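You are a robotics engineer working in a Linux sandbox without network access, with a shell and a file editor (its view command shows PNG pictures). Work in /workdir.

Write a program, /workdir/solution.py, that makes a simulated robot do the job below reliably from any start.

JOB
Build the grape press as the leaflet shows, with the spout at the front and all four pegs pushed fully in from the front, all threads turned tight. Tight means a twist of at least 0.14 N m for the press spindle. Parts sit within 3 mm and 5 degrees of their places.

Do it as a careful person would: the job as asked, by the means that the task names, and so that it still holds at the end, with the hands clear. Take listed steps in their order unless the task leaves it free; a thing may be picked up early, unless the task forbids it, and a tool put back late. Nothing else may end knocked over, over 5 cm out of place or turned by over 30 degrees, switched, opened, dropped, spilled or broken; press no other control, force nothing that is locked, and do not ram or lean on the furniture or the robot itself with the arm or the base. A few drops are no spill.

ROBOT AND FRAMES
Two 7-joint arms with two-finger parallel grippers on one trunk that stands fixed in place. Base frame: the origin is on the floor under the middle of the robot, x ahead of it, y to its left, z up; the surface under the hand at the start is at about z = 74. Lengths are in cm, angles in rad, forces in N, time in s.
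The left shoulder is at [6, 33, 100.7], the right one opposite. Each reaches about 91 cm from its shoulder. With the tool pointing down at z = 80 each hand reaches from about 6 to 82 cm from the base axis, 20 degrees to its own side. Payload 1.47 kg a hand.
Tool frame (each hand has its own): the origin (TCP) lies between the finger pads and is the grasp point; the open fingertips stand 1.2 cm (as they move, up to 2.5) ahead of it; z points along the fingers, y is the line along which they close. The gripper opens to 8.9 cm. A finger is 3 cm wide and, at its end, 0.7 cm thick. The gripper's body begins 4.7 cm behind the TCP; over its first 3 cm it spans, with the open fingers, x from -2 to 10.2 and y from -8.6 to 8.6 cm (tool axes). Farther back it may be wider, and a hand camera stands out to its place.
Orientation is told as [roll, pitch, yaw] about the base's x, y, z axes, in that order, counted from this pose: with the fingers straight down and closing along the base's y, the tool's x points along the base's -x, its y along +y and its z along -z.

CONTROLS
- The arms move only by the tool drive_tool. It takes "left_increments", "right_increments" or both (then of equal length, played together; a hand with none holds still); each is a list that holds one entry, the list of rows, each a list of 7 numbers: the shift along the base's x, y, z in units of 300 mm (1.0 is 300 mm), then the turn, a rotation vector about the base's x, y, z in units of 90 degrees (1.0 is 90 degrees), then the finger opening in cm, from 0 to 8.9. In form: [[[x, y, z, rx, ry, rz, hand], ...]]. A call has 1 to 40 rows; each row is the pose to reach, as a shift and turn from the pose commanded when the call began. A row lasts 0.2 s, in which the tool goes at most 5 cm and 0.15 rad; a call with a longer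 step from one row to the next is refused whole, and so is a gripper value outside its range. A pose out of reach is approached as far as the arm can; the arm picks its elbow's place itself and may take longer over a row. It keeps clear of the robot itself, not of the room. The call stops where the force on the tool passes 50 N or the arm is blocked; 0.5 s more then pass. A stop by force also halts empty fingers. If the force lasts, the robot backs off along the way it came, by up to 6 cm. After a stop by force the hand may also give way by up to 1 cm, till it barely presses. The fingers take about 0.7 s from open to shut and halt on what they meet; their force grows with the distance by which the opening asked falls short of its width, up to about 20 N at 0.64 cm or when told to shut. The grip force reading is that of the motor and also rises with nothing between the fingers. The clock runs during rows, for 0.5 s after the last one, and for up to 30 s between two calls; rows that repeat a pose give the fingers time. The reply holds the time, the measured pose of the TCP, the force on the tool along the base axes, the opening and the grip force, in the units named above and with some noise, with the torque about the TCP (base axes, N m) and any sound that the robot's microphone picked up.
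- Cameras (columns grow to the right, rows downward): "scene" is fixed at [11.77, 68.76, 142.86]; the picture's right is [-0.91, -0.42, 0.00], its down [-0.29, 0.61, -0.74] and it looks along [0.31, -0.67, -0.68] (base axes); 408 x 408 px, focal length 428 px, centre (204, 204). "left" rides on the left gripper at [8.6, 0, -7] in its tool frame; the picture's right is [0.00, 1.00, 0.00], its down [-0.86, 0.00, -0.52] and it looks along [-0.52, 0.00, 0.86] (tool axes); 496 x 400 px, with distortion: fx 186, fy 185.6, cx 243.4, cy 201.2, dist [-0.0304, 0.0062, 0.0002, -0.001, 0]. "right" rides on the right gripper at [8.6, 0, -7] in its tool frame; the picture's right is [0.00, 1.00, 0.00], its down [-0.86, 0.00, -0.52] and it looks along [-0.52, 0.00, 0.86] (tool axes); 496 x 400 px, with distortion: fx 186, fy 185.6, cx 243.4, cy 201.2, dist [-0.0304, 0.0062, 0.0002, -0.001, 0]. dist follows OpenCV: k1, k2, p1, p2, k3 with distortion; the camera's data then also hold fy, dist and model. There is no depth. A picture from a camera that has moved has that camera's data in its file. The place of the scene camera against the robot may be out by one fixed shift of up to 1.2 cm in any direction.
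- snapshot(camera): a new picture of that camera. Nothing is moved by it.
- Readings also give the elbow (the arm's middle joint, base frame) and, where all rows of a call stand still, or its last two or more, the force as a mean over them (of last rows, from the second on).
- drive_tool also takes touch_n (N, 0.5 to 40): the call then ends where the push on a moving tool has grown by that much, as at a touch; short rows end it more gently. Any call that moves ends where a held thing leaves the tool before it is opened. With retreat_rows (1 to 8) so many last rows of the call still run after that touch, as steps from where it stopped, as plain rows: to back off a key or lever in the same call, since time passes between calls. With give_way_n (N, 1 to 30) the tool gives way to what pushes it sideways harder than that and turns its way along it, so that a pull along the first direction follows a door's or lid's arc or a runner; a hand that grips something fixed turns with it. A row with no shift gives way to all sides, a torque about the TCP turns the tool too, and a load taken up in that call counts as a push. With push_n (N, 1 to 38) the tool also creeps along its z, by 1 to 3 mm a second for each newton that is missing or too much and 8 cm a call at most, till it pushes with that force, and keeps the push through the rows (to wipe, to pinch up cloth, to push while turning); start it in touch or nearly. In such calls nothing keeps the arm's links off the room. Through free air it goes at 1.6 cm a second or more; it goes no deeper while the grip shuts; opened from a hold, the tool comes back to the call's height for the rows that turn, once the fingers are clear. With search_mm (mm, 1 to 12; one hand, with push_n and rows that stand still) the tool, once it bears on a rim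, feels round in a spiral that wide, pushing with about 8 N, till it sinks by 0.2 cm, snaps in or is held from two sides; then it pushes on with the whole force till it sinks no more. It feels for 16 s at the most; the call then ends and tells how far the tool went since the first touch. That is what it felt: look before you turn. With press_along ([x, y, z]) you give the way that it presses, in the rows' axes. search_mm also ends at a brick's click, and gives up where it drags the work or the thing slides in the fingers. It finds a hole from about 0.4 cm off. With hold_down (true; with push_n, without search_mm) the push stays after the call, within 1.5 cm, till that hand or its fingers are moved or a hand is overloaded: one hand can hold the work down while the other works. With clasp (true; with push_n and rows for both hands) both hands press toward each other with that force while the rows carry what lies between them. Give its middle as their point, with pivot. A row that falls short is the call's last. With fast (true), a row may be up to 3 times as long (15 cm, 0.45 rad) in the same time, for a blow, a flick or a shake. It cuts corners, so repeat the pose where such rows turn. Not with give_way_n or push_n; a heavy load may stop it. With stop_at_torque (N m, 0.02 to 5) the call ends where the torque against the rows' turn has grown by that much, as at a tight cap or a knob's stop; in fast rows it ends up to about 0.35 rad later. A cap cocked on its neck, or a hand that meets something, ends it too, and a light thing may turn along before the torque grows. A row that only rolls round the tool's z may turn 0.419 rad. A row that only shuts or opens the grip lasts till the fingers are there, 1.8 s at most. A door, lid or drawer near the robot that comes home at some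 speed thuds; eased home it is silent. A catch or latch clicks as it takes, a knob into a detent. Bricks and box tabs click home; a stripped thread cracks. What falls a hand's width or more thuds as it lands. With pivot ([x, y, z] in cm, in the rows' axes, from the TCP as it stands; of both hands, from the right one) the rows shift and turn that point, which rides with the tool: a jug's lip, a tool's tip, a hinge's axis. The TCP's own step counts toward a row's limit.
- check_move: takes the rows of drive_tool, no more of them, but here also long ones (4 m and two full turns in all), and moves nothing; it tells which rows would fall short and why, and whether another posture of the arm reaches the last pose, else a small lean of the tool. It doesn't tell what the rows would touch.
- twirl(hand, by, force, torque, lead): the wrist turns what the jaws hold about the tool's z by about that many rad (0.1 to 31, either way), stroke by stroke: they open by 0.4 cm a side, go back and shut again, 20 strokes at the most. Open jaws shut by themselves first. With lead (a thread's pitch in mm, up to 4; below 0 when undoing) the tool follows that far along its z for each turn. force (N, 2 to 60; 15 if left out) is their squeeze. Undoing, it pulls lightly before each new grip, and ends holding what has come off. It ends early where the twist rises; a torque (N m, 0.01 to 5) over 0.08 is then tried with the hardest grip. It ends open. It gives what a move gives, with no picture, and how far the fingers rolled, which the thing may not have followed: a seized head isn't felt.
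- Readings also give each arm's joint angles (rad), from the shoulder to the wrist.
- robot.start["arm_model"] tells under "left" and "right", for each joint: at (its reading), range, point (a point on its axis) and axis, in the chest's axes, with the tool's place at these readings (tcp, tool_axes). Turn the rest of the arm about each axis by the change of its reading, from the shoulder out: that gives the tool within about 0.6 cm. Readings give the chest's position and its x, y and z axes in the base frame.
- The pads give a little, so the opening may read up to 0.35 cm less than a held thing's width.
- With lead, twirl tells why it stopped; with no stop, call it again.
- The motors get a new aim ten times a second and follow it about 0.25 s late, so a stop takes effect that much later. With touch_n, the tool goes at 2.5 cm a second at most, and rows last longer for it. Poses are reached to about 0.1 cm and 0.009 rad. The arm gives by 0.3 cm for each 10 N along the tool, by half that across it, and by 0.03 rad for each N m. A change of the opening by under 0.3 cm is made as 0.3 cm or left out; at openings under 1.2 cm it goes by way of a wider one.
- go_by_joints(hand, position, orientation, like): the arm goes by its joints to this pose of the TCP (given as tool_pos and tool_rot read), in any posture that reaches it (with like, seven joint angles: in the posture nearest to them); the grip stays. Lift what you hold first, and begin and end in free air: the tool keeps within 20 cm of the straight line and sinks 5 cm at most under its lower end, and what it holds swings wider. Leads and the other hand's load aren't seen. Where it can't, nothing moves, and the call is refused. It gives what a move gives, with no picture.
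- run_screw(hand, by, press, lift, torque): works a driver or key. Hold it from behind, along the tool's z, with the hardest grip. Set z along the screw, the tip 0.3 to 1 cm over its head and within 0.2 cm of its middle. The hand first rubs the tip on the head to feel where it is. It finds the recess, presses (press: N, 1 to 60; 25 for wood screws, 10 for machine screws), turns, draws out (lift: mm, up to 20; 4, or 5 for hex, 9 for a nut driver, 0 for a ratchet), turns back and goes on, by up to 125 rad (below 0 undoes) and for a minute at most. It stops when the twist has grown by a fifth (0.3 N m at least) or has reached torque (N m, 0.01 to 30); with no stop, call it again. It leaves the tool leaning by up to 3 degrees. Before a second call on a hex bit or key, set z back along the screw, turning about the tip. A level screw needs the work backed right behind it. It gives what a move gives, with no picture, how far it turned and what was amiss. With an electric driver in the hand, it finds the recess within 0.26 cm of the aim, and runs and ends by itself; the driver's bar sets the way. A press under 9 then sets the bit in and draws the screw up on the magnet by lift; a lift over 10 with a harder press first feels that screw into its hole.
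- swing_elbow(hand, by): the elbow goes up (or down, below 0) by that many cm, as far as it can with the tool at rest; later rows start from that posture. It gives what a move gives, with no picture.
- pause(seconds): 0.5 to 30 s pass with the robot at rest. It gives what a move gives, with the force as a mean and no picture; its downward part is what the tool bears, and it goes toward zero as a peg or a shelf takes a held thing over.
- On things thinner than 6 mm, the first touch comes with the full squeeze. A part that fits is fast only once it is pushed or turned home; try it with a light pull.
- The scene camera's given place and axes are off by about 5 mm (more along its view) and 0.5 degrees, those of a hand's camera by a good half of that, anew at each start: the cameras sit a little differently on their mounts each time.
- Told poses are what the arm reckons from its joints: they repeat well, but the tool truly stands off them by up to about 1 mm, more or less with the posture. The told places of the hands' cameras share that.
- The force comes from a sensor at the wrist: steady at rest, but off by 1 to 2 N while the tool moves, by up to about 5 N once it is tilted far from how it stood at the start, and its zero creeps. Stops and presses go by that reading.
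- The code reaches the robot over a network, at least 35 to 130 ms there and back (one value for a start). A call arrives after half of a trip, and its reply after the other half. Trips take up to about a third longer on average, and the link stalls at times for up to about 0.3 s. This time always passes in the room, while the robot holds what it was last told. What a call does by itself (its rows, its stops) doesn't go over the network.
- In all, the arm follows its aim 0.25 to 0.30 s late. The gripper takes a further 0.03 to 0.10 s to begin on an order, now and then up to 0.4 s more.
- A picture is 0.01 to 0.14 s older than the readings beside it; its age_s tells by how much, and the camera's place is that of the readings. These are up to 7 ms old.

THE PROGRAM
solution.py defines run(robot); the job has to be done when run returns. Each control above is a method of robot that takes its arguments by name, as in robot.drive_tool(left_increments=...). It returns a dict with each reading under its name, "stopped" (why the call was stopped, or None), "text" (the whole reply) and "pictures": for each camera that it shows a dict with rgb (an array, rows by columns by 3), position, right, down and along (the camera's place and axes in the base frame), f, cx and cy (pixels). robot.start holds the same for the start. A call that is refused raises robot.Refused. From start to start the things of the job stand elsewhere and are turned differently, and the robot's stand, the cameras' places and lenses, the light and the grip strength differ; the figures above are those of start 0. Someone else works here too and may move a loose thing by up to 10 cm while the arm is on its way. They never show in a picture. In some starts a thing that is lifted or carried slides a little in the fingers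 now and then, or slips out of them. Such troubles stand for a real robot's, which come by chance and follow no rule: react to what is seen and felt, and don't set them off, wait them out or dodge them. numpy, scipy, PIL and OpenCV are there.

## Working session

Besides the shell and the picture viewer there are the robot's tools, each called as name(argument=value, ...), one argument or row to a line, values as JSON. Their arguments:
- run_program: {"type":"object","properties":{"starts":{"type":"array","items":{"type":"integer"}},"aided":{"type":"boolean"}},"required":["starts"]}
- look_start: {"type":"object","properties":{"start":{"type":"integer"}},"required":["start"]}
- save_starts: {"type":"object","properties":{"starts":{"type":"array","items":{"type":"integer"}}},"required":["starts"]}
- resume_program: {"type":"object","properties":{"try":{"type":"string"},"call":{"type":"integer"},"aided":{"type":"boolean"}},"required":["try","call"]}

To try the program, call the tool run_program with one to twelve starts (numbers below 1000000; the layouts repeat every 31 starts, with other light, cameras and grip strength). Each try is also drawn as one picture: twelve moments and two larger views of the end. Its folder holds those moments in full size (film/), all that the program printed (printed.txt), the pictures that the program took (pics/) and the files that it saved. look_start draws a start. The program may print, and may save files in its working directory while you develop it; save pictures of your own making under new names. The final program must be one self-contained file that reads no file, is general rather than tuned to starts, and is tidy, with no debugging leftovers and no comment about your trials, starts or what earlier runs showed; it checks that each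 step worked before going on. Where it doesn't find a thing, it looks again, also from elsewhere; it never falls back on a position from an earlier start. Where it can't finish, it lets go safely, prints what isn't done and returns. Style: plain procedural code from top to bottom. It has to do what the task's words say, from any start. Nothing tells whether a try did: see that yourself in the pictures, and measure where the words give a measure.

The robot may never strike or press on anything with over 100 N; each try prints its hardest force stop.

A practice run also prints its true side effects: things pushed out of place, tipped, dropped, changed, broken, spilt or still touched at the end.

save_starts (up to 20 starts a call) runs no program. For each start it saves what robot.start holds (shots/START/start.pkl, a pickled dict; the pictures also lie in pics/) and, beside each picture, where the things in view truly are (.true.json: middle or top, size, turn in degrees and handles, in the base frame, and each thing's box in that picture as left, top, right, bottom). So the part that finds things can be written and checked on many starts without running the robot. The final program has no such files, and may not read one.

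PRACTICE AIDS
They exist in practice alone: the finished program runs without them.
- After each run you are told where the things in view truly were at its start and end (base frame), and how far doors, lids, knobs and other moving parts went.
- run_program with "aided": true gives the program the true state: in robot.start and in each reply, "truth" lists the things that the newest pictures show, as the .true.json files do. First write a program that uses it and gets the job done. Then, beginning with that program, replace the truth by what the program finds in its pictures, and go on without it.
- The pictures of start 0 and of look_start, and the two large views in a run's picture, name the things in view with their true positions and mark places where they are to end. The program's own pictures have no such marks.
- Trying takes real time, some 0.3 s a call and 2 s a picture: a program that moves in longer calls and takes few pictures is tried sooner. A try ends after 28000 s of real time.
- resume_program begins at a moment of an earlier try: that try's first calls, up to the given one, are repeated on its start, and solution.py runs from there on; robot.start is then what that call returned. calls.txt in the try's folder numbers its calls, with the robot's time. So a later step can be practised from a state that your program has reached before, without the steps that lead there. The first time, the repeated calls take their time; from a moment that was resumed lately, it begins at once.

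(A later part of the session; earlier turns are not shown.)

```bash
cd /workdir/dev; cat s0_parts.py s1_arm.py
```

```text
"""Builds the grape press: finds the parts with the hand cameras, then plans, fits and checks them one by one.

Lengths are in cm. A pose is a 4 x 4 matrix in the robot's base frame.
"""
from itertools import product
from types import SimpleNamespace

import cv2
import numpy as np
from scipy import ndimage
from scipy.spatial import cKDTree
from scipy.spatial.transform import Rotation

TABLE = 74.0
CORNER, FAR_CORNER = np.array([14.0, -80.0, TABLE]), np.array([96.0, 80.0, TABLE + 36])
CELL = 0.5
HANDS = ("left", "right")
SIDE = {"left": 1, "right": -1}
OTHER = {"left": "right", "right": "left"}
X, Y, Z = np.eye(3)
SAME = np.eye(4)
inv = np.linalg.inv
norm = np.linalg.norm
state = SimpleNamespace()


# ---------------------------------------------------------------- poses

def shift(vector):
    pose = np.eye(4)
    pose[:3, 3] = vector
    return pose


def turn(axis, degrees):
    pose = np.eye(4)
    pose[:3, :3] = Rotation.from_rotvec(np.radians(degrees) * axis).as_matrix()
    return pose


def apply(pose, points):
    return points @ pose[..., :3, :3].swapaxes(-1, -2) + pose[..., None, :3, 3]


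def turn_between(start, end):
    return Rotation.from_matrix(end[..., :3, :3] @ start[..., :3, :3].swapaxes(-1, -2)).as_rotvec()


def pointing_down(place, yaw, tilt=0):
    """A tool pose. With yaw 180 the camera is on the far side, and tilt swings the fingers toward that side."""
    return shift(place) @ turn(Z, yaw) @ turn(Y, tilt + 180)


# ---------------------------------------------------------------- the shapes of the parts

def box(centre, size, colour=None, edged=True):
    """A block; without a colour it is an opening or a marking, of which only the edges count."""
    return SimpleNamespace(axis=None, centre=np.array(centre, float), half=np.array(size) / 2, colour=colour, edged=edged)


def rod(axis, centre, diameter, length, colour=None, bore=0.0, edged=True):
    piece = box(centre, np.where(np.arange(3) == axis, length, diameter), colour, edged)
    piece.axis, piece.bore = axis, bore / 2
    return piece


BOTH = (-1, 1)
POST_Y = 10.5
PEG_SLOTS = (-6.9, -2.3, 2.3, 6.9)
PARTS = ("pan", "basket", "plate", "block", "post", "peg", "beam", "spindle")
STEPS = ("pan", "basket", "plate", "block", "post", "post", "peg", "peg", "beam", "peg", "peg", "spindle")
SHAPES = {
    "base": [box((0, 0, 4.2), (4.8, 27.4, 3.6), "oak")]
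    + [box((s * 4.7, 0, 4.2), (4.6, 14.0, 3.6), "oak") for s in BOTH]
    + [box((0, s * 5.16, 1.2), (19.3, 3.1, 2.4), "walnut") for s in BOTH]
    + [box((0, s * POST_Y, 4.2), (1.7, 2.7, 3.6)) for s in BOTH]
    + [rod(0, (0, s * POST_Y, 4.2), 1.0, 4.8) for s in BOTH]
    + [rod(2, (s * 5.18, t * 5.18, 6.5), 1.5, 1.0, "walnut") for s in BOTH for t in BOTH],
    "pan": [rod(2, (0, 0, 1.0), 12.65, 2.0, "red", 12.2, False), rod(2, (0, 0, 2.0), 13.1, 0, "red", 12.4),
            rod(2, (0, 0, 0.15), 12.2, 0.3, "red", 0, False), rod(2, (0, 0, 0), 12.65, 0),
            box((-7.7, 0, 0.75), (2.9, 2.7, 1.5), "red")],
    "basket": [rod(2, (0, 0, 3.75), 10.2, 7.5, "maple", 8.8), rod(2, (0, 0, 7.45), 8.8, 0), rod(2, (0, 0, 4.65), 8.8, 0),
               rod(2, (0, 0, 2.3), 8.8, 4.6, "dark", 0, False)],
    "plate": [rod(2, (0, 0, 0.6), 8.5, 1.2, "maple"), rod(2, (0, 0, 2.3), 3.2, 2.2, "maple"),
              rod(2, (0, 0, 3.8), 0.7, 0.8, "steel")],
    "block": [rod(2, (0, 0, 1.17), 4.3, 2.34, "walnut")],
    "post": [box((0, 0, 0), (3.2, 3.6, 12.4), "oak")]
    + [box((0, 0, s * 7.95), (1.6, 2.6, 3.5), "oak") for s in BOTH]
    + [rod(0, (0, 0, s * 8.0), 1.0, 1.6) for s in BOTH],
    "peg": [rod(2, (0, 0, -1.0), 1.8, 2.0, "walnut"), rod(2, (0, 0, 2.6), 1.0, 5.2, "walnut")],
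    "beam": [box((0, 0, 1.8), (4.8, 27.4, 3.6), "oak"), rod(2, (0, 0, 3.8), 4.0, 0), rod(2, (0, 0, 3.8), 2.2, 0)]
    + [box((0, s * POST_Y, 1.8), (1.7, 2.7, 3.6)) for s in BOTH]
    + [rod(0, (0, s * POST_Y, 1.8), 1.0, 4.8) for s in BOTH],
    "spindle": [rod(2, (0, 0, 8.5), 3.2, 2.4, "maple"), rod(1, (0, 0, 8.35), 1.2, 8.6, "maple"),
                rod(2, (0, 0, 4.65), 2.0, 5.3, "maple"), rod(2, (0, 0, 1.0), 1.35, 2.0, "maple")]
    + [rod(1, (0, s * 4.95, 8.35), 1.6, 1.5, "maple", 0, False) for s in BOTH],
    "post holder": [box((0, 0, 1.9), (8.0, 23.0, 3.8), "maple")],
    "peg holder": [box((0, 0, 0.95), (5.2, 19.0, 1.9), "maple", False), box((0, 0, 1.3), (5.2, 19.0, 2.6))]
    + [box((0, y, 2.2), (5.2, length, 0.8), "maple", False) for y, length in ((-8.6, 1.8), (-4.6, 3), (0, 3), (4.6, 3), (8.6, 1.8))],
    "leaflet": [box((0.1, 0, 14.85), (0.2, 42.0, 29.7), "paper")],
    "dish": [rod(2, (0, 0, 2.2), 15.5, 4.4, "clay")],
    "jug": [rod(2, (0, 0, 2.5), 13.0, 5.0, "green"), rod(2, (0, 0, 10.5), 21.0, 11.0, "green")],
    "unseen": [box((65, 0, 9.5), (90, 220, 19), "dark"), box((93, 0, 12.5), (34, 220, 25), "dark")],
}


# the ways in which each thing can lie on the table, and the turns that leave it looking the same
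LYING = turn(Y, 90)
RESTS = {kind: [SAME] for kind in SHAPES}
RESTS["post"] = [shift(1.6 * Z) @ LYING, shift(1.8 * Z) @ turn(X, 90), shift(9.7 * Z)]
RESTS["spindle"] = [SAME, shift(0.68 * Z) @ turn(Y, 83.5)]
RESTS["peg"] = [shift(0.9 * Z) @ turn(Y, 93)]
RESTS["leaflet"] = [turn(Y, 26.8)]
ROUND = ("basket", "plate", "block", "peg")
ALIKE = {kind: [SAME] for kind in SHAPES}
ALIKE.update({kind: [SAME, turn(Z, 180)] for kind in ("base", "beam", "spindle", "post holder", "peg holder")})
ALIKE["post"] = [SAME, turn(X, 180), turn(Y, 180), turn(Z, 180)]


def new_thing(kind, pose):
    return SimpleNamespace(kind=kind, pose=pose, shape=SHAPES[kind], fitted=False, belief=None, views=[], merit=0)


def distance_to(shape, points):
    """Signed distance from points, given in the shape's frame, to its solid pieces."""
    nearest = np.full(points.shape[:-1], 99.0)
    for piece in shape:
        if piece.colour is None:
            continue
        local = points - piece.centre
        if piece.axis is None:
            over = [np.abs(local[..., i]) - piece.half[i] for i in range(3)]
        else:
            radius = np.hypot(local[..., piece.axis - 1], local[..., piece.axis - 2])
            radial = radius - piece.half[piece.axis - 1]
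            over = [np.maximum(radial, piece.bore - radius) if piece.bore else radial,
                    np.abs(local[..., piece.axis]) - piece.half[piece.axis]]
        outside = np.sqrt(sum(np.maximum(o, 0) ** 2 for o in over))
        nearest = np.minimum(nearest, outside + np.minimum(np.max(over, axis=0), 0))
    return nearest


def bounds(shape):
    return (np.min([p.centre - p.half for p in shape], axis=0), np.max([p.centre + p.half for p in shape], axis=0))


def middle(thing):
    return apply(thing.pose, np.mean(bounds(thing.shape), axis=0))[0]


def grown(shape, by):
    return [SimpleNamespace(**{**vars(p), "half": (p.half + by).clip(0.1), "bore": 0}) for p in shape if p.colour]


def skin(shape, step):
    """Points spread over the surface of a shape."""
    found = []
    for piece in shape:
        if piece.colour is None:
            continue
        grid = np.array(list(product(*[np.linspace(-1, 1, int(2 * h / step) + 2) for h in piece.half])))
        grid = grid[np.abs(grid).max(axis=1) > 0.999]
        if piece.axis is not None:
            across = np.arange(3) != piece.axis
            ring = grid[:, across]
            grid[:, across] *= (np.abs(ring).max(axis=1) / norm(ring, axis=1).clip(1e-9))[:, None]
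        found.append(piece.centre + piece.half * grid)
    found = np.concatenate(found)
    return found[np.abs(distance_to(shape, found)) < 0.01]


def room(points, pads, things):
    """How much more than their pads the points (... x n x 3) stand off the table and the things."""
    spare = points[..., 2] - TABLE - pads
    pads = np.broadcast_to(pads, spare.shape)
    for thing in things:
        low, high = bounds(thing.shape)
        local = (points - thing.pose[:3, 3]) @ thing.pose[:3, :3]
        near = (np.abs(local - (low + high) / 2) - (high - low) / 2).max(axis=-1) < pads + 3
        if near.any():
            spare[near] = np.minimum(spare[near], distance_to(thing.shape, local[near]) - pads[near])
    return spare.min(axis=-1).clip(None, 3)


# ---------------------------------------------------------------- the arms and hands as models

HAND_BODY = [box((0.5, 0, -6.4), (5.4, 10.6, 3.4), "white"), box((0, 0, -11.8), (7.4, 10.6, 7.4), "white"),
             box((-4.4, 0, -10.1), (2.8, 5.0, 3.8), "black"), box((9.3, 0, -8.0), (3.4, 2.8, 3.2), "black"),
             box((5.8, 0, -10.6), (3.8, 1.6, 3.4), "black")]
CAMERA = np.array([8.6, 0, -7])
BODY_SKIN = skin(HAND_BODY, 3.0)
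POLE = np.array([-14.0, 0.0])
PARKED = {hand: pointing_down((24, side * 80, 112), 180 + side * 69) for hand, side in SIDE.items()}
CLEARANCE = 1.5  # kept on the way from one place to another
UNSEEN = new_thing("unseen", shift(TABLE * Z))  # where things may stand that aren't known


def fingertip(opening):
    """How far the fingertips stand ahead of the tool's origin."""
    return 2.5 - 1.3 * (opening / 8.9) ** 2.2


def finger_shape(opening):
    tip, half = fingertip(opening), opening / 2
    pieces = (((half + 0.35, tip - 0.5), (3.0, 0.7, 1.0)), ((half + 0.6, tip - 2.6), (3.0, 1.2, 3.2)),
              ((half + 1.7, tip - 5.0), (2.4, 2.2, 1.8)), ((half + 3.2, tip - 6.4), (2.4, 2.6, 1.8)))
    return [box((0, s * y, z), size, "black") for s in BOTH for (y, z), size in pieces]


def hand_points(opening):
    """Points on the hand, in the tool's frame, and the clearance that each should keep."""
    fingers = skin(finger_shape(opening), 1.1)
    pads = np.where(fingers[:, 2] > fingertip(opening) - 4.3, 0.2, 0.4)
    return np.vstack([fingers, BODY_SKIN]), np.concatenate([pads, np.full(len(BODY_SKIN), 1.0)])


def read_arm(hand):
    model = {key: np.array(value, float) for key, value in state.robot.start["arm_model"][hand].items()}
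    chest = np.eye(4)
    chest[:3, :3], chest[:3, 3] = np.transpose(state.reply["chest axes"]), state.reply["chest position"]
    axes, points = model["axis"] / norm(model["axis"], axis=1)[:, None] @ chest[:3, :3].T, apply(chest, model["point"])
    twists = np.zeros((7, 4, 4))
    twists[:, :3, :3] = np.cross(np.eye(3), axes[:, None])
    twists[:, :3, 3] = np.cross(points, axes)
    home = shift(model["tcp"])
    home[:3, :3] = Rotation.from_matrix(model["tool_axes"].T).as_matrix()
    return SimpleNamespace(at=model["at"], low=model["range"][:, 0], high=model["range"][:, 1], axes=axes,
                           points=points, twists=twists, home=chest @ home)


def forward(hand, joints):
    """Tool poses, joint axes and joint places for rows of joint angles."""
    arm = state.arms[hand]
    chain = np.broadcast_to(SAME, (len(joints), 4, 4))
    axes, places = [], []
    for i, twist in enumerate(arm.twists):
        axes.append(chain[:, :3, :3] @ arm.axes[i])
        places.append(chain[:, :3, :3] @ arm.points[i] + chain[:, :3, 3])
        angle = (joints[:, i] - arm.at[i])[:, None, None]
        chain = chain @ (SAME + np.sin(angle) * twist + (1 - np.cos(angle)) * (twist @ twist))
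    return chain @ arm.home, np.stack(axes, 1), np.stack(places, 1)


def inverse(hand, poses, joints, rounds=30):
    """Joint angles near the given ones that reach the poses with the elbow up, and whether they do."""
    arm = state.arms[hand]
    joints = joints.copy()
    for step in range(rounds):
        tools, axes, places = forward(hand, joints)
        error = np.hstack([(poses[:, :3, 3] - tools[:, :3, 3]) / 30, turn_between(tools, poses)])
        effect = np.concatenate([np.cross(axes, tools[:, None, :3, 3] - places) / 30, axes], axis=2)
        drift = np.zeros_like(joints)
        drift[:, 2] = -0.3 * joints[:, 2] * (step < rounds - 5)
        wanted = error - np.einsum("nji,nj->ni", effect, drift)
        change = drift + (effect @ np.linalg.solve(effect.swapaxes(1, 2) @ effect + 0.002 * np.eye(6),
                                                   wanted[..., None]))[..., 0]
        joints += change / np.maximum(1, 2 * np.abs(change).max(axis=1, keepdims=True))
        joints[:, 0::2] = (joints[:, 0::2] + np.pi) % (2 * np.pi) - np.pi
        joints[:, 1::2] = joints[:, 1::2].clip(arm.low[1::2], arm.high[1::2])
    return joints, norm(error, axis=1) < 0.003


def skeleton(hand, joints):
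    """The tool poses and points along the arm: 8 on column and upper arm, 6 on the forearm, 6 on the hand."""
    tools, _, places = forward(hand, joints)
    lines = ((places[:, 0] - 27 * Z, places[:, 0], 4), (places[:, 0], places[:, 2], 4), (places[:, 3], places[:, 4], 6))
    points = [a + (b - a) * k / n for a, b, n in lines for k in range(1, n + 1)]
    on_hand = np.array([[0, 0, -25], [0, 0, -19], [0, 0, -13], [0, 0, -7], [0, 0, -1], [6, 0, -9]])
    return tools, np.concatenate([np.stack(points, 1), apply(tools, on_hand)], axis=1)


def arm_room(hand, joints, things):
    """The tool poses, the arm's room to spare toward the robot itself, and that toward the table and the things."""
    tools, points = skeleton(hand, joints)
    apart = norm(points[:, 4:, None] - state.idle[OTHER[hand]], axis=-1).min(axis=(1, 2)) - 18.5
    own = norm(points[:, 13:, None] - points[:, None, :8], axis=-1).min(axis=(1, 2)) - 15.5
    pole = norm(points[..., :2] - POLE, axis=-1).min(axis=1) - 17
    return tools, np.min([apart, own, pole], axis=0), room(points[:, 8:16], np.array([8.0] * 6 + [6.5, 5.5]), things)


def strain(hand, joints, things):
    """How awkward the postures are; infinite for those that are not to be used."""
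    arm = state.arms[hand]
    play = np.minimum(joints - arm.low, arm.high - joints)
    play[:, 3] = np.minimum(play[:, 3], joints[:, 3] - 0.42)
    spare = np.minimum(*arm_room(hand, joints, things)[1:])
    cost = 6 * ((0.6 - play).clip(0) ** 2).sum(axis=1) + 0.5 * np.abs(joints[:, 2]) + 0.1 * np.abs(joints[:, 4])
    return np.where((play.min(axis=1) > 0.12) & (spare > 0), cost + 0.3 * (3 - spare), np.inf)


def postures(hand, chains, things):
    """For each chain of tool poses (n x k x 4 x 4), the best joint angles along it and their strain."""
    arm = state.arms[hand]
    out = chains[:, 0, :3, 3] - 25 * chains[:, 0, :3, 2] - arm.points[0]
    wrists = np.array([(roll, bend, spin) for roll, bend in ((0, 1.2), (0, -0.7), (1.6, 0.9), (-1.6, 0.9))
                       for spin in (-1.6, 1.6)])
    joints = np.zeros((len(chains), len(wrists), 7))
    joints[..., 0] = (np.arctan2(out[:, 1], out[:, 0]) * arm.axes[0, 2])[:, None]
    joints[..., 3], joints[..., 4:] = 1.8, wrists
    joints = joints.reshape(-1, 7)
    chains = np.repeat(chains, len(wrists), axis=0)
    found, cost = np.zeros(chains.shape[:2] + (7,)), np.zeros(len(chains))
    for k in range(chains.shape[1]):
        alive = np.isfinite(cost)
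        if not alive.any():
            break
        solved, reached = inverse(hand, chains[alive, k], joints[alive], 12 if k else 30)
        if k:
            reached &= np.abs(solved - joints[alive]).max(axis=1) < 1.0
        cost[alive] = np.maximum(cost[alive], np.where(reached, strain(hand, solved, things), np.inf))
        joints[alive] = found[alive, k] = solved
    best = cost.reshape(-1, len(wrists)).argmin(axis=1) + np.arange(0, len(cost), len(wrists))
    return found[best], cost[best]


# ---------------------------------------------------------------- moving

def measured_joints(hand):
    return np.array(state.reply[hand + "_joint angles"])


def arms_now():
    return {hand: skeleton(hand, measured_joints(hand)[None])[1][0] for hand in HANDS}


def tool(hand):
    pose = shift(state.reply[hand + "_tool_pos"])
    pose[:3, :3] = Rotation.from_euler("xyz", state.reply[hand + "_tool_rot"]).as_matrix()
    return pose @ turn(Y, 180)


def rows_along(hand, poses, step):
    """Rows that lead from the tool's pose through the poses in straight lines."""
    rows, start = [], tool(hand)
    for a, b in zip([start] + poses[:-1], poses):
        way, spin = b[:3, 3] - a[:3, 3], turn_between(a, b)
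        count = int(max(1, np.ceil(norm(way) / step), np.ceil(norm(spin) / 0.12)))
        for k in np.arange(1, count + 1) / count:
            rotation = Rotation.from_rotvec(k * spin) * Rotation.from_rotvec(turn_between(start, a))
            rows.append([*((a[:3, 3] + k * way - start[:3, 3]) / 30), *(rotation.as_rotvec() / (np.pi / 2)),
                         state.opening[hand]])
    return rows


def drive(hand, rows, **options):
    state.reply = state.robot.drive_tool(**{hand + "_increments": [rows]}, **options)
    return state.reply["stopped"]


def move(hand, pose, step=3.0, **options):
    """Moves the tool in a straight line; tells whether it got there."""
    for _ in range(4):
        rows = rows_along(hand, [pose], step)
        if drive(hand, rows[:40], **options):
            return False
        if len(rows) <= 40:
            break
    return norm(tool(hand)[:3, 3] - pose[:3, 3]) < 0.4


def stand(hand, rows, **options):
    return drive(hand, [[0, 0, 0, 0, 0, 0, state.opening[hand]]] * rows, **options)


def set_fingers(hand, opening):
    state.opening[hand] = float(np.clip(opening, 0, 8.9))
    stand(hand, 2)


def obstacles(*left_out):
    return [t for t in state.things + state.clutter if not any(t is other for other in left_out)]


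def path_room(hand, start, end, points, pads, things):
    """The least room to spare for the arm and these points of the hand on the way between two postures."""
    joints = np.linspace(start, end, int(np.abs(end - start).max() / 0.04) + 2)
    tools, inner, outer = arm_room(hand, joints, things)
    if inner.min() < min(0, inner[0]) - 0.3:
        return -99
    return min(outer.min(), room(apply(tools, points), pads, things).min())


def ways_out(hand, joints, *moving):
    """Postures to which the tool can rise or draw back from this one, each with the length of that way."""
    arm, pose = state.arms[hand], forward(hand, joints[None])[0][0]
    least = min(path_room(hand, joints, joints, *moving) - 0.2, 0.2)
    inward = (arm.points[0] - pose[:3, 3]) * (1, 1, 0)
    found = [(0, [joints])]
    for extra, way in enumerate((Z, Z - pose[:3, 2], Z + 0.6 * inward / norm(inward), Z - 0.6 * inward / norm(inward))):
        stops = [joints]
        for length in (4, 9, 15, 22, 30):
            (raised,), (reached,) = inverse(hand, (shift(length * way / norm(way)) @ pose)[None], stops[-1][None], 12)
            if not reached or np.abs(raised - stops[-1]).max() > 0.8 or (np.abs(raised) > arm.high - 0.08)[0::2].any() \
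                    or path_room(hand, stops[-1], raised, *moving) < least:
                break
            stops = stops + [raised]
            found.append((length + 4 * extra, [joints, *stops[2:-1:2], raised]))
    return found


def route(hand, start, goal, opening, load, things):
    """Postures that lead from start to goal: with a load as low as is clear, else well above the table."""
    points, pads = hand_points(opening)
    if load:
        carried = apply(load.pose, skin(load.thing.shape, 1.5))
        points, pads = np.vstack([points, carried]), np.concatenate([pads, np.full(len(carried), 0.3)])
    ends = sorted(product(*(ways_out(hand, joints, points, pads, things) for joints in (start, goal))),
                  key=lambda pair: pair[0][0] + pair[1][0] + 0.5 * abs(pair[0][0] - pair[1][0]))
    places = forward(hand, np.array([start, goal]))[0][:, :3, 3]
    far = not load and norm(places[0] - places[1]) > 20
    for avoided in ([things + [UNSEEN], things] if far else [things]):
        free = {id(stops): path_room(hand, stops[-1], stops[-1], points, pads, avoided) >= CLEARANCE
                for stops in {id(stops): stops for pair in ends for _, stops in pair}.values()}
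        pairs = [(out, back) for (_, out), (_, back) in ends if free[id(out)] and free[id(back)]]
        ways = [(out, [], back) for out, back in pairs[:60]]
        for (lean, fold), (out, back) in product(((-0.1, 1.5), (-0.4, 1.5), (-0.1, 1.1)), pairs[::len(pairs) // 6 + 1]):
            ways.append((out, [np.array([q[0], lean, 0, fold, *q[4:]]) for q in (out[-1], back[-1])], back))
        for out, high, back in ways:
            stops = [out[-1], *high, back[-1]]
            if all(upright(hand, a, b, load) and path_room(hand, a, b, points, pads, avoided) >= CLEARANCE
                   for a, b in zip(stops, stops[1:])):
                return out + high + back[::-1]
    return None


def upright(hand, start, end, load):
    """Whether the basket, if that is the load, stays upright on the way between two postures."""
    if not load or load.thing.kind != "basket":
        return True
    return (forward(hand, np.linspace(start, end, 12))[0] @ load.pose)[:, 2, 2].min() > 0.85


def hop(hand, joints, pose=None, splits=2):
    """Goes by the joints to a posture nearby; where that is refused, in halves, and at last in a straight line."""
    pose = forward(hand, joints[None])[0][0] if pose is None else pose
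    angles = Rotation.from_matrix((pose @ turn(Y, 180))[:3, :3]).as_euler("xyz")
    try:
        state.reply = state.robot.go_by_joints(hand=hand, position=pose[:3, 3].tolist(),
                                               orientation=angles.tolist(), like=joints.tolist())
    except state.robot.Refused:
        if splits == 0:
            return move(hand, pose)
        return hop(hand, (measured_joints(hand) + joints) / 2, None, splits - 1) and hop(hand, joints, pose, splits - 1)
    return not state.reply["stopped"]


def travel(hand, goal, pose=None):
    """Takes the arm by its joints to the goal posture, and the tool to the pose if one is given."""
    load = state.load[hand]
    state.idle = arms_now()
    way = route(hand, measured_joints(hand), goal, state.reply[hand + "_grip_width"], load, obstacles(load and load.thing))
    if way is None:
        return False
    stops = [q for a, b in zip(way, way[1:]) for q in np.linspace(a, b, int(np.ceil(np.abs(b - a).max() / 0.7)) + 1)[1:]]
    return all(hop(hand, q) for q in stops[:-1]) and hop(hand, goal, pose)


def go_to(hand, pose):
    """Takes the empty hand to a pose in free air; tells whether it got there."""
    points, pads = hand_points(state.opening[hand])
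    state.idle = arms_now()
    joints, cost = postures(hand, pose[None, None], obstacles())
    return np.isfinite(cost[0]) and room(apply(pose, points), pads, obstacles()) > 1 and travel(hand, joints[0, 0], pose)


def park(hand):
    """Takes the arm out of the other one's way, to the side of the table."""
    return norm(tool(hand)[:3, 3] - PARKED[hand][:3, 3]) < 3 or go_to(hand, PARKED[hand])


def make_way_for(hand):
    return park(OTHER[hand]) or not state.load[hand] and park(hand) and park(OTHER[hand])
```

```bash
cd /workdir/dev; cat s2_see.py s3_find.py
```

```text
# ---------------------------------------------------------------- pictures

# Colours relative to the table top, as (yellowness, redness, brightness): the mean and the spread of each shade.
SHADES = (("table", (0, 0, 0.03), (0.022, 0.014, 0.16)), ("table", (0.02, 0, -0.4), (0.03, 0.018, 0.25)),
          ("table", (0.09, 0.015, -1.0), (0.06, 0.03, 0.3)),
          ("maple", (0.19, -0.03, 0.13), (0.05, 0.016, 0.15)), ("maple", (0.22, -0.015, -0.4), (0.08, 0.022, 0.3)),
          ("oak", (0.39, 0.055, -0.27), (0.08, 0.024, 0.15)), ("oak", (0.44, 0.06, -0.8), (0.1, 0.035, 0.3)),
          ("walnut", (0.2, 0.13, -0.95), (0.11, 0.04, 0.35)), ("walnut", (0.1, 0.075, -0.6), (0.06, 0.03, 0.25)),
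          ("red", (-0.01, 0.7, -1.1), (0.06, 0.2, 0.35)), ("red", (-0.03, 0.28, -0.55), (0.05, 0.1, 0.25)),
          ("paper", (-0.11, -0.022, 0.43), (0.028, 0.018, 0.12)), ("steel", (-0.09, -0.01, -0.1), (0.028, 0.02, 0.22)),
          ("clay", (0.2, 0.38, -0.58), (0.07, 0.03, 0.18)), ("clay", (0.42, 0.34, -0.8), (0.14, 0.06, 0.25)),
          ("floor", (0.38, 0.22, -0.15), (0.12, 0.06, 0.25)), ("green", (0.3, -0.65, -0.35), (0.14, 0.2, 0.35)),
          ("dark", (-0.1, 0.02, -1.3), (0.15, 0.1, 0.5)))
COLOURS = tuple(dict.fromkeys(name for name, _, _ in SHADES))
PALETTE = {kind: {piece.colour for piece in shape} - {None} for kind, shape in SHAPES.items()}
PALETTE.update({"plate": {"maple"}, "block": {"walnut", "steel"}})


def camera(view):
    """The camera's axes (as rows) and place, with what has been learnt of how it sits on its mount."""
    mount = state.mounts[view.hand]
    return Rotation.from_rotvec(mount[3:]).as_matrix() @ view.axes, view.place + mount[:3] @ view.axes


def project(view, points):
    """Pixels of the points, and the points in the camera's frame."""
    axes, place = camera(view)
    local = (points - place) @ axes.T
    x, y = np.moveaxis(local[..., :2] / local[..., 2:].clip(0.5), -1, 0)
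    k1, k2, p1, p2, k3 = view.lens
    r2 = (x * x + y * y).clip(None, 4)
    gain = 1 + r2 * (k1 + r2 * (k2 + r2 * k3))
    bent = [x * gain + 2 * p1 * x * y + p2 * (r2 + 2 * x * x), y * gain + p1 * (r2 + 2 * y * y) + 2 * p2 * x * y]
    return np.stack(bent, axis=-1) * view.focal + view.centre, local


def pixel_index(view, points):
    """For each point its pixel in the flattened picture; 0, which is never free, where it isn't in view."""
    pixels, local = project(view, points)
    height, width = view.free.shape
    column, row = np.moveaxis(np.rint(pixels).astype(np.int32), -1, 0)
    index = (row * width + column) * ((local[..., 2] > 2) & (column >= 0) & (column < width) & (row >= 0) & (row < height))
    return index * view.free.ravel()[index]


def silhouette(view, shape, pose):
    mask = np.zeros(view.free.shape, np.uint8)
    for piece in shape:
        pixels, local = project(view, apply(pose, skin([piece], 1.5)))
        if (local[:, 2] > 2).all():
            cv2.fillConvexPoly(mask, cv2.convexHull(np.rint(pixels).astype(np.int32)), 1)
    return mask > 0


def read_view(hand, picture):
    rgb = picture["rgb"].astype(np.float32)
    red, green, blue = cv2.split(np.log(cv2.GaussianBlur(rgb, (0, 0), 0.7) + 8))
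    view = SimpleNamespace(
        hand=hand, place=np.array(picture["position"], float), lens=np.array(picture["dist"], float),
        axes=Rotation.from_matrix([picture["right"], picture["down"], picture["along"]]).as_matrix(),
        focal=np.array([picture["f"], picture["fy"]]), centre=np.array([picture["cx"], picture["cy"]]),
        contrast=cv2.GaussianBlur(cv2.cvtColor(rgb / 255, cv2.COLOR_RGB2Lab) * np.float32([1, 1.5, 1.5]), (0, 0), 0.6),
        tint=cv2.merge([green - blue, red - green - 0.55 * (green - blue), green]), free=np.zeros(green.shape, bool))
    view.free[4:-4, 4:-4] = True
    view.free[int(view.centre[1] + 0.68 * view.focal[1]):] = False
    opening = state.reply[hand + "_grip_width"]
    fingers = finger_shape(opening)
    pads = silhouette(view, [piece for piece in fingers if piece.centre[2] > fingertip(opening) - 3], tool(hand))
    links = silhouette(view, grown(fingers + [box((0, 0, fingertip(opening) - 6), (2.4, opening + 11, 2), "black")], 0.3),
                       tool(hand))
    black = red < np.median(red[pads]) + 0.6
    view.free &= ~ndimage.binary_dilation(pads | links & black, iterations=4)
    return view


def snapshot(hand):
    return read_view(hand, state.robot.snapshot(camera=hand)["pictures"][hand])


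def table_tint(views):
    """The commonest colour that these pictures show on the middle of the table."""
    spots = np.array([(x, y, TABLE) for x in range(32, 66) for y in range(-55, 55)])
    indices = [pixel_index(view, spots) for view in views]
    seen = np.vstack([view.tint.reshape(-1, 3)[index[index > 0]] for view, index in zip(views, indices)])
    tint = np.median(seen, axis=0)
    for _ in range(8):
        tint = np.average(seen, axis=0, weights=np.exp(-(((seen - tint) / (0.06, 0.04, 0.3)) ** 2).sum(axis=1)))
    return tint


def colours(view):
    """For each colour, how likely each pixel of the flattened picture is to show it."""
    if not hasattr(view, "colours"):
        tint = (view.tint.reshape(-1, 3) - state.tints[view.hand]).astype(np.float32)
        odds = {name: np.zeros(len(tint), np.float32) for name in COLOURS}
        for name, mean, spread in SHADES:
            odds[name] += (1 + (((tint - np.float32(mean)) / np.float32(spread)) ** 2).sum(axis=1) / 6) ** -4.5 \
                / np.prod(spread)
        total = sum(odds.values())
        view.colours = {name: (value / total).astype(np.float16) for name, value in odds.items()}
    return view.colours


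# ---------------------------------------------------------------- fitting shapes to the edges in pictures

def outline(shape, eye, step):
    """Points on a shape's edges and on its outline as seen from the eye, their directions, and each one's line."""
    lines = []
    for piece in (piece for piece in shape if piece.edged):
        along = [np.linspace(-1, 1, max(2, int(2 * h / step))) * max(0.3, 1 - 0.25 / max(h, 0.01)) for h in piece.half]
        if piece.axis is None:
            for a, s, t in product(range(3), BOTH, BOTH):
                if piece.half[a] > 0.2:
                    lines.append((piece, np.outer(along[a], SAME[a, :3]) + s * SAME[(a + 1) % 3, :3]
                                  + t * SAME[(a + 2) % 3, :3], SAME[a, :3]))
            continue
        axis, u, v = (SAME[(piece.axis + k) % 3, :3] for k in range(3))
        radius, to_eye = piece.half @ u, eye - piece.centre
        angles = np.linspace(0, 2 * np.pi, max(12, int(6.3 * radius / step)), endpoint=False)[:, None]
        ring, tangent = np.cos(angles) * u + np.sin(angles) * v, np.cos(angles) * v - np.sin(angles) * u
        lines += [(piece, ring + s * axis, tangent) for s in (BOTH if piece.half @ axis else (1,))]
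        if piece.colour and np.hypot(to_eye @ u, to_eye @ v) > radius:
            for s in BOTH:
                angle = np.arctan2(to_eye @ v, to_eye @ u) + s * np.arccos(radius / np.hypot(to_eye @ u, to_eye @ v))
                lines.append((piece, np.outer(along[piece.axis], axis) + np.cos(angle) * u + np.sin(angle) * v, axis))
    return (np.vstack([piece.centre + piece.half * unit for piece, unit, _ in lines]),
            np.vstack([np.broadcast_to(direction, unit.shape) for _, unit, direction in lines]),
            np.concatenate([np.full(len(unit), k) for k, (_, unit, _) in enumerate(lines)]))


def hidden(thing, eye, points):
    """Which of the points the thing hides from the eye."""
    eye = (eye - thing.pose[:3, 3]) @ thing.pose[:3, :3]
    rays = (points - thing.pose[:3, 3]) @ thing.pose[:3, :3] - eye + 1e-9
    covered = np.zeros(len(points), bool)
    for piece in thing.shape:
        if piece.colour is None:
            continue
        half, start = piece.half - 0.04, eye - piece.centre
        a, b = (-half - start) / rays, (half - start) / rays
        enter, leave = np.minimum(a, b).max(axis=1), np.maximum(a, b).min(axis=1)
        if piece.axis is not None:
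            across = np.arange(3) != piece.axis
            square, mixed = (rays[:, across] ** 2).sum(axis=1), rays[:, across] @ start[across]
            root = np.sqrt((mixed ** 2 - square * (start[across] @ start[across] - half[piece.axis - 1] ** 2)).clip(0))
            enter, leave = np.maximum(enter, (-mixed - root) / square), np.minimum(leave, (-mixed + root) / square)
            ends = start[across] + np.stack([enter, leave.clip(None, 1)])[..., None] * rays[:, across]
            enter[(norm(ends, axis=2) < piece.bore + 0.04).all(axis=0)] = 1
        covered |= (enter < leave) & (enter < 1) & (leave > 0)
    return covered


def in_sight(view, thing, points):
    """Which of these points on the thing the picture shows, given all that is known to be in the way."""
    eye = camera(view)[1]
    shown = pixel_index(view, points) > 0
    shown[shown] = ~hidden(thing, eye, points[shown])
    to_thing = middle(thing) - eye
    for other in obstacles(thing):
        to_other = middle(other) - eye
        apart = norm(np.cross(to_other, to_thing)) / norm(to_thing)
        if shown.any() and apart < SIZE[other.kind] + SIZE[thing.kind]:
            shown[shown] = ~hidden(other, eye, points[shown])
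    return shown


SIZE = {kind: norm(np.subtract(*bounds(shape))) / 2 for kind, shape in SHAPES.items()}


def visible_edges(view, thing):
    """The edge points, in the thing's frame, that the picture should show on their own, and their normals in it."""
    eye = apply(inv(thing.pose), camera(view)[1])[0]
    points, directions, lines = outline(thing.shape, eye, max(0.3, norm(middle(thing) - camera(view)[1]) / 60))
    shown = in_sight(view, thing, apply(thing.pose, points))
    points, directions, lines = points[shown], directions[shown], lines[shown]
    pixels, local = project(view, apply(thing.pose, points))
    tangents = project(view, apply(thing.pose, points + 0.05 * directions))[0] - pixels
    lengths = norm(tangents, axis=1)
    normals = tangents[:, ::-1] * (-1, 1) / lengths[:, None].clip(1e-9)
    usable = lengths > 0.015 * view.focal[0] / local[:, 2]
    i, j = cKDTree(pixels).query_pairs(6, output_type="ndarray").T
    gap = np.abs(((pixels[i] - pixels[j]) * normals[i]).sum(axis=1))
    crowded = (lines[i] != lines[j]) & (np.abs((normals[i] * normals[j]).sum(axis=1)) > 0.9) & (gap > 0.02) & (gap < 2.5)
    usable[i[crowded]] = usable[j[crowded]] = False
    return points[usable], normals[usable]


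def find_edges(view, pixels, normals, reach):
    """How far along each normal the picture has an edge, and how strong that is (0 to 1)."""
    steps = np.arange(-reach - 1, reach + 1.01, 0.5)
    profile = 0
    for aside in (-1.2, 0, 1.2):
        spots = (pixels + aside * normals[:, ::-1] * (1, -1))[:, None] + steps[:, None] * normals[:, None]
        profile = profile + cv2.remap(view.contrast, spots.astype(np.float32), None, cv2.INTER_LINEAR,
                                      borderMode=cv2.BORDER_REPLICATE) / 3
    slope, steps = norm(profile[:, 2:] - profile[:, :-2], axis=2), steps[2:-2]
    before, here, after = slope[:, :-2], slope[:, 1:-1], slope[:, 2:]
    merit = np.where((here >= before) & (here > after), here.clip(None, 15) * np.exp(-(steps / reach) ** 2), 0)
    best = np.arange(len(pixels)), merit.argmax(axis=1)
    bend = (before[best] - 2 * here[best] + after[best]).clip(None, -1e-6)
    strength = np.where(merit[best] > 0, ((here[best] - 1.5) / 5).clip(0, 1), 0)
    return np.where(strength > 0, steps[best[1]] + 0.25 * (before[best] - after[best]) / bend, 0), strength


def leeway(travel, degrees, axes=np.eye(3), pivot=np.zeros(3)):
    """The stiffness of a belief that a pose is right within so many cm along and degrees about the axes.

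    The pivot, given from the thing's middle, is the point that this holds for.
    """
    motion = np.kron(np.eye(2), axes.T)
    motion[:3, 3:] = axes.T @ np.cross(np.eye(3), pivot).T
    spread = np.concatenate([np.broadcast_to(travel, 3), np.radians(np.broadcast_to(degrees, 3))])
    return motion.T @ np.diag(spread ** -2.0) @ motion


ON_TABLE = leeway((2, 2, 0.005), (0.02, 0.02, 15))
ANYHOW = leeway(1.5, 12)
SEATED = leeway(0.4, 3)
MOUNT = leeway(0.3, 0.4)


def fit(things, views, beliefs, reaches, calibrate=False):
    """Moves the things till their edges lie on those in the pictures; with calibrate, the cameras' mounts too."""
    size = 6 * len(things) + 12
    moved = np.zeros(size)
    moved[-12:] = np.concatenate([state.mounts[hand] for hand in HANDS]) * calibrate
    stiffness = np.zeros((size, size))
    for k, belief in enumerate(list(beliefs) + [MOUNT] * 2):
        stiffness[6 * k:6 * k + 6, 6 * k:6 * k + 6] = belief
    for step, reach in enumerate(reaches):
        if step % 2 == 0:
            edges = [(k, view, *visible_edges(view, thing)) for k, thing in enumerate(things) for view in views
                     if norm(middle(thing) - view.place) < 70 and np.dot(middle(thing) - view.place, view.axes[2]) > 0]
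        slopes, offsets, weights = [np.zeros((0, size))], [[]], [[]]
        for k, view, points, normals in edges:
            if len(points) == 0:
                continue
            world = apply(things[k].pose, points)
            pixels, local = project(view, world)
            offset, strength = find_edges(view, pixels, normals, reach)
            pull = np.c_[normals, -(normals * local[:, :2]).sum(axis=1) / local[:, 2]] * view.focal[0] / local[:, 2:]
            push = pull @ camera(view)[0]
            slope = np.zeros((len(points), size))
            slope[:, 6 * k:6 * k + 6] = np.c_[push, np.cross(world - middle(things[k]), push)]
            if calibrate:
                column = size - 12 + 6 * HANDS.index(view.hand)
                slope[:, column:column + 6] = np.c_[-pull, np.cross(local, pull)]
            slopes.append(slope)
            offsets.append(offset)
            weights.append(strength * min(0.5, 40 / len(points)) * 1.2 / (1 + (14 / local[:, 2]) ** 2))
        slopes, offsets, weights = np.vstack(slopes), np.concatenate(offsets), np.concatenate(weights)
        change = np.zeros(size)
        for scale in (1.0, 0.6, 0.4, 0.3, 0.25):
            weighted = slopes.T * (weights / (1 + ((offsets - slopes @ change) / (scale * reach)) ** 2))
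            change = np.linalg.solve(weighted @ slopes + stiffness, weighted @ offsets - stiffness @ moved)
        moved += change
        for k, thing in enumerate(things):
            centre, spin = middle(thing), np.eye(4)
            spin[:3, :3] = Rotation.from_rotvec(change[6 * k + 3:6 * k + 6]).as_matrix()
            thing.pose = shift(centre + change[6 * k:6 * k + 3]) @ spin @ shift(-centre) @ thing.pose
        if calibrate:
            state.mounts = dict(zip(HANDS, moved[-12:].reshape(2, 6).copy()))


def likeness(thing, views):
    """How well the pictures show the thing where it is thought to be, by its edges and its colours (0 to 1)."""
    surfaces = [skin([piece], 0.7) for piece in thing.shape if piece.colour]
    pieces = np.concatenate([np.full(len(points), k) for k, points in enumerate(surfaces)])
    surface = apply(thing.pose, np.vstack(surfaces))
    edges, matching, seen = [np.zeros(4)], np.full(len(surfaces), 2.0), np.full(len(surfaces), 4.0)
    for view in views:
        points, normals = visible_edges(view, thing)
        if len(points):
            offset, strength = find_edges(view, project(view, apply(thing.pose, points))[0], normals, 3)
            edges.append(strength * np.exp(-(offset / 1.2) ** 2))
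            shown = in_sight(view, thing, surface)
            index = pixel_index(view, surface[shown])
            np.add.at(matching, pieces[shown], sum(colours(view)[name][index] for name in PALETTE[thing.kind]))
            np.add.at(seen, pieces[shown], 1)
    return np.concatenate(edges).mean() * np.exp(0.5 * np.average(np.log(matching / seen), weights=np.sqrt(seen)))

# ---------------------------------------------------------------- finding the things on the table

INVENTORY = ("base", "beam", "post holder", "peg holder", "pan", "basket", "leaflet", "plate", "post", "post", "spindle",
             "peg", "peg", "peg", "peg", "block")
PLAUSIBLE, CONVINCING = 0.2, 0.35
LEAFLET_FOOT = [box((0.4, 0, 1.2), (1.2, 42.0, 1.4), "paper")]
GRID = tuple(((FAR_CORNER - CORNER - 10 * Z) / CELL).astype(int))


def cell_centres(cells):
    return (np.stack(np.unravel_index(cells, GRID), axis=-1) + 0.5) * CELL + CORNER


def table_top(views):
    """The outline of the table that the robot stands at."""
    spots = cell_centres(np.arange(0, np.prod(GRID), GRID[2])) - CELL / 2 * Z
    indices = [pixel_index(view, spots) for view in views]
    votes = sum(np.where(index > 0, colours(view)["table"][index] - np.float32(0.5), 0) for view, index in zip(views, indices))
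    patches = ndimage.label(ndimage.binary_opening(votes.reshape(GRID[:2]) > 0.3, iterations=3))[0].ravel()
    central = (patches > 0) & (np.abs(spots[:, :2] - (55, 0)) < (20, 50)).all(axis=1)
    return cv2.convexHull(spots[np.isin(patches, patches[central]), :2].astype(np.float32))


def over_table(spots):
    """How far these spots are inside the table's outline."""
    corners = state.table[:, 0]
    sides = np.roll(corners, -1, axis=0) - corners
    inward = sides[:, ::-1] * (-1, 1) / norm(sides, axis=1)[:, None]
    return (spots[..., :2] @ inward.T - (corners * inward).sum(axis=1)).min(axis=-1)


def carve(views):
    """The cells of space over the table through which it isn't seen, and where each picture shows them."""
    columns = np.arange(0, np.prod(GRID), GRID[2])
    cells = (columns[over_table(cell_centres(columns)) > -3, None] + np.arange(GRID[2])).ravel()
    centres, votes = cell_centres(cells), np.zeros(len(cells), np.float32)
    for view in views:
        index = pixel_index(view, centres)
        votes += np.where(index > 0, colours(view)["table"][index] - np.float32(0.3), 0)
        keep = votes < 1.5
        cells, centres, votes = cells[keep], centres[keep], votes[keep]
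    indices = np.array([pixel_index(view, centres) for view in views])
    keep = (indices > 0).sum(axis=0) > 1
    return SimpleNamespace(cells=cells[keep], indices=indices[:, keep], views=views,
                           spoken_for=[{name: np.zeros(view.free.size, bool) for name in COLOURS} for view in views])


def speak_for(space, thing):
    """Marks the thing's own colours in its outline as explained, so that they don't count for another thing."""
    for view, marks in zip(space.views, space.spoken_for):
        mask = silhouette(view, grown(thing.shape, 0.3), thing.pose).ravel()
        for name in {"leaflet": COLOURS[1:], "beam": ("oak", "walnut", "green")}.get(thing.kind, PALETTE[thing.kind]):
            marks[name] |= mask


def evidence(space, palette):
    """For each cell, from -1 to 1, how well the pictures agree that it is filled with these colours."""
    total = np.zeros(len(space.cells), np.float32)
    for view, index, marks in zip(space.views, space.indices, space.spoken_for):
        vote = np.zeros(view.free.size, np.float32)
        for name, share in colours(view).items():
            if name in palette:
                vote += share * ~marks[name]
            else:
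                vote -= share * np.float32(1.0 if name in ("table", "paper", "floor") else 0.3)
        if "paper" in palette:
            vote = cv2.morphologyEx(vote.reshape(view.free.shape), cv2.MORPH_CLOSE, np.ones((41, 41))).ravel()
        vote[0] = 0
        total += vote[index]
    volume = np.full(np.prod(GRID), -0.8, np.float32)
    volume[space.cells] = total / ((space.indices > 0).sum(axis=0) + 1)
    return volume


def stances(kind, anyhow):
    """The turns in which a thing is looked for: as it rests on the table or, with anyhow, also leaning."""
    if not anyhow:
        widest = {"basket": 0, "plate": 0, "block": 0, "leaflet": 30, "pan": 180, "spindle": 180, "peg": 180}.get(kind, 90)
        return [turn(Z, yaw) @ rest for rest in RESTS[kind] for yaw in range(-widest, widest + 1, 5)]
    rolls = (0,) if kind in ROUND else range(0, 360 if kind == "pan" else 180, 45)
    return [turn(Z, yaw) @ turn(Y, lean) @ turn(Z, roll) for lean in range(0, 91 if kind == "post" else 181, 10)
            for yaw in np.linspace(0, 360, 1 + int(35 * np.sin(np.radians(lean))), endpoint=False) for roll in rolls]


def proposals(kind, volume, anyhow, count):
    """The poses in which the thing's shape best fills the cells of its colours, with none of them round it."""
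    shape = LEAFLET_FOOT if kind == "leaflet" else SHAPES[kind]
    centre = np.mean(bounds(shape), axis=0)
    rng = np.random.default_rng(0)
    core = [rng.permutation(skin([piece], 0.4)) for piece in grown(shape, -0.3)]
    shares = np.sqrt([len(points) for points in core])
    core = rng.permutation(np.vstack([points[:int(100 * share / shares.sum())] for points, share in zip(core, shares)]))
    halo = rng.permutation(skin(grown(shape, 1.2), 0.7))[:80]
    strides = np.array([GRID[1] * GRID[2], GRID[2], 1])
    filled = np.flatnonzero(volume > 0.1)
    spots = cell_centres(filled)
    filled = filled[(over_table(spots) > 0) & (np.hypot(spots[:, 0] - 6, np.abs(spots[:, 1]) - 33) < 83)]
    filled = filled if len(filled) < 20000 or not anyhow else rng.choice(filled, 20000, replace=False)
    found, turns = [], stances(kind, anyhow)
    for stance in turns:
        inner, outer = (np.rint((points - centre) @ stance[:3, :3].T / CELL).astype(int) for points in (core, halo))
        outer = outer[(outer[:, 2] <= inner[:, 2].max()) & (outer[:, 2] >= inner[:, 2].min())]
        level = apply(stance, centre)[0, 2]
        cells = filled if anyhow else filled[filled % GRID[2] == int(level / CELL)]
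        for used, keep in ((8, 300), (100, 6 + 200 // len(turns))):
            scores = volume.take(cells[:, None] + inner[:used] @ strides, mode="clip").mean(axis=1) \
                - 0.6 * volume.take(cells[:, None] + outer[:used] @ strides, mode="clip").clip(0).mean(axis=1)
            best = np.argsort(-scores)[:keep]
            cells, scores = cells[best], scores[best]
        for score, place in zip(scores, cell_centres(cells)):
            place = place if anyhow else np.array([*place[:2], TABLE + level])
            found.append((score, shift(place - apply(stance, centre)[0]) @ stance))
    chosen = []
    for score, pose in sorted(found, key=lambda item: -item[0]):
        if score > -0.2 and len(chosen) < count and not any(near(kind, pose, other, 1.2, 15) for other in chosen):
            chosen.append(pose)
    return chosen


def offset(kind, pose, other):
    """How far, in cm and in degrees, a thing in this pose is from looking like one in the other."""
    centre = np.mean(bounds(SHAPES[kind]), axis=0)
    if kind in ROUND:
        angle = np.arccos(np.clip(pose[:3, 2] @ other[:3, 2], -1, 1))
    else:
        angle = min(norm(turn_between(pose @ alike, other)) for alike in ALIKE[kind])
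    return norm(apply(pose, centre) - apply(other, centre)), np.degrees(angle)


def near(kind, pose, other, travel, degrees):
    distance, angle = offset(kind, pose, other)
    return distance < travel and angle < degrees


def at_rest(thing):
    """The nearest pose in which the thing rests on the table."""
    centre, options = np.mean(bounds(thing.shape), axis=0), []
    for rest, alike in product(RESTS[thing.kind], ALIKE[thing.kind]):
        spin = thing.pose @ alike @ inv(rest)
        stance = turn(Z, np.degrees(np.arctan2(spin[1, 0] - spin[0, 1], spin[0, 0] + spin[1, 1]))) @ rest
        options.append(shift((*(middle(thing) - apply(stance, centre)[0])[:2], TABLE)) @ stance)
    return min(options, key=lambda pose: offset(thing.kind, thing.pose, pose)[1])


def best_views(thing, views, count=8):
    """The nearest pictures that show most of the thing."""
    points = apply(thing.pose, skin(thing.shape, 2.0))
    worth = [(pixel_index(view, points) > 0).mean() ** 2 / norm(view.place - middle(thing)) for view in views]
    return [views[k] for k in np.argsort(worth)[::-1][:count] if worth[k] > 0]


def tried_out(kind, pose, belief, views):
    """A thing fitted to the pictures from this first guess, with the merit that it has there."""
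    thing = new_thing(kind, pose)
    thing.belief, thing.views = belief, best_views(thing, views)
    fit([thing], thing.views, [belief], (6, 5, 4, 3, 2.5, 2.5))
    points = apply(thing.pose, skin(thing.shape, 1.0))
    clash = -min([points[:, 2].min() - TABLE] + [distance_to(t.shape, apply(inv(t.pose), points)).min()
                                                 for t in state.things if belief is not SEATED])
    thing.merit = likeness(thing, thing.views) * (0.92 if belief is ANYHOW else 1) - 0.2 * max(0, clash - 0.7)
    return thing


def search(kind, space):
    """The likeliest thing of this kind among what isn't accounted for; None if there is no likely one."""
    volume = evidence(space, PALETTE[kind])
    guesses = [(pose, ON_TABLE) for pose in proposals(kind, volume, False, 10)]
    for holder in state.things:
        if (kind, holder.kind) == ("peg", "peg holder"):
            slots = [holder.pose @ alike @ shift((-2.75, y, 2.4)) @ LYING for alike in ALIKE[holder.kind] for y in PEG_SLOTS]
            guesses += [(pose, SEATED) for pose in slots]
    guesses += [(thing.pose, SEATED) for thing in state.lost if thing.kind == kind]
    found = [tried_out(kind, pose, belief, space.views) for pose, belief in guesses
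             if not any(t.kind == kind and near(kind, t.pose, pose, 3 if belief is SEATED else 1, 181) for t in state.things)]
    if kind in ("post", "spindle") or kind in PARTS and max((t.merit for t in found), default=0) < CONVINCING:
        leaning = [tried_out(kind, pose, ANYHOW, space.views) for pose in proposals(kind, volume, True, 6)]
        found += leaning + [tried_out(kind, at_rest(t), ON_TABLE, space.views) for t in leaning
                            if near(kind, t.pose, at_rest(t), 0.8, 10)]
    return max((t for t in found if t.merit > PLAUSIBLE), key=lambda t: t.merit, default=None)


def missing():
    """The kinds of the things whose places aren't known, as often as one is missing."""
    kinds = list(INVENTORY)
    for thing in state.things:
        kinds.remove(thing.kind)
    return kinds


def find_clutter(space):
    """The dishes and jugs on the table, placed by their near sides, which the pictures show best."""
    found = []
    for kind in ("dish", "jug"):
        solid = (evidence(space, PALETTE[kind]) > 0.2).reshape(GRID)[..., int(3.2 / CELL)]
        patches, count = ndimage.label(ndimage.binary_opening(solid, iterations=2))
        for patch in range(1, count + 1):
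            spots = (np.argwhere(patches == patch) + 0.5) * CELL + CORNER[:2]
            if len(spots) * CELL ** 2 > 30:
                away = spots.mean(axis=0) - (45, 0)
                away /= norm(away)
                depth = (spots - spots.mean(axis=0)) @ away
                centre = spots.mean(axis=0) + away * (depth.min() + SHAPES[kind][0].half[0] - 0.5)
                found.append(new_thing(kind, shift((*centre, TABLE))))
    return found


def take_stock(views):
    """Checks the known things against these pictures of the whole table, and looks for the others."""
    first = state.table is None
    if first:
        state.tints = {hand: table_tint([view for view in views if view.hand == hand]) for hand in HANDS}
        state.table, state.clutter = table_top(views), []
    space = carve(views)
    for thing in [t for t in state.things if not t.fitted]:
        state.things = [t for t in state.things if t is not thing]
        again = tried_out(thing.kind, thing.pose, thing.belief, views)
        if again.merit > 0.75 * min(thing.merit, 0.6):
            thing.pose, thing.views = again.pose, again.views
            state.things.append(thing)
    for thing in state.things:
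        speak_for(space, thing)
    for kind in missing():
        thing = search(kind, space)
        if thing:
            state.things.append(thing)
            speak_for(space, thing)
        if first and kind in ("base", "basket", "spindle"):
            fit(state.things, views, [t.belief for t in state.things], (5, 4, 3, 3, 2.5, 2.5), calibrate=True)
    if first:
        state.clutter = find_clutter(space)
        for thing in state.things:
            thing.merit = likeness(thing, thing.views)
```

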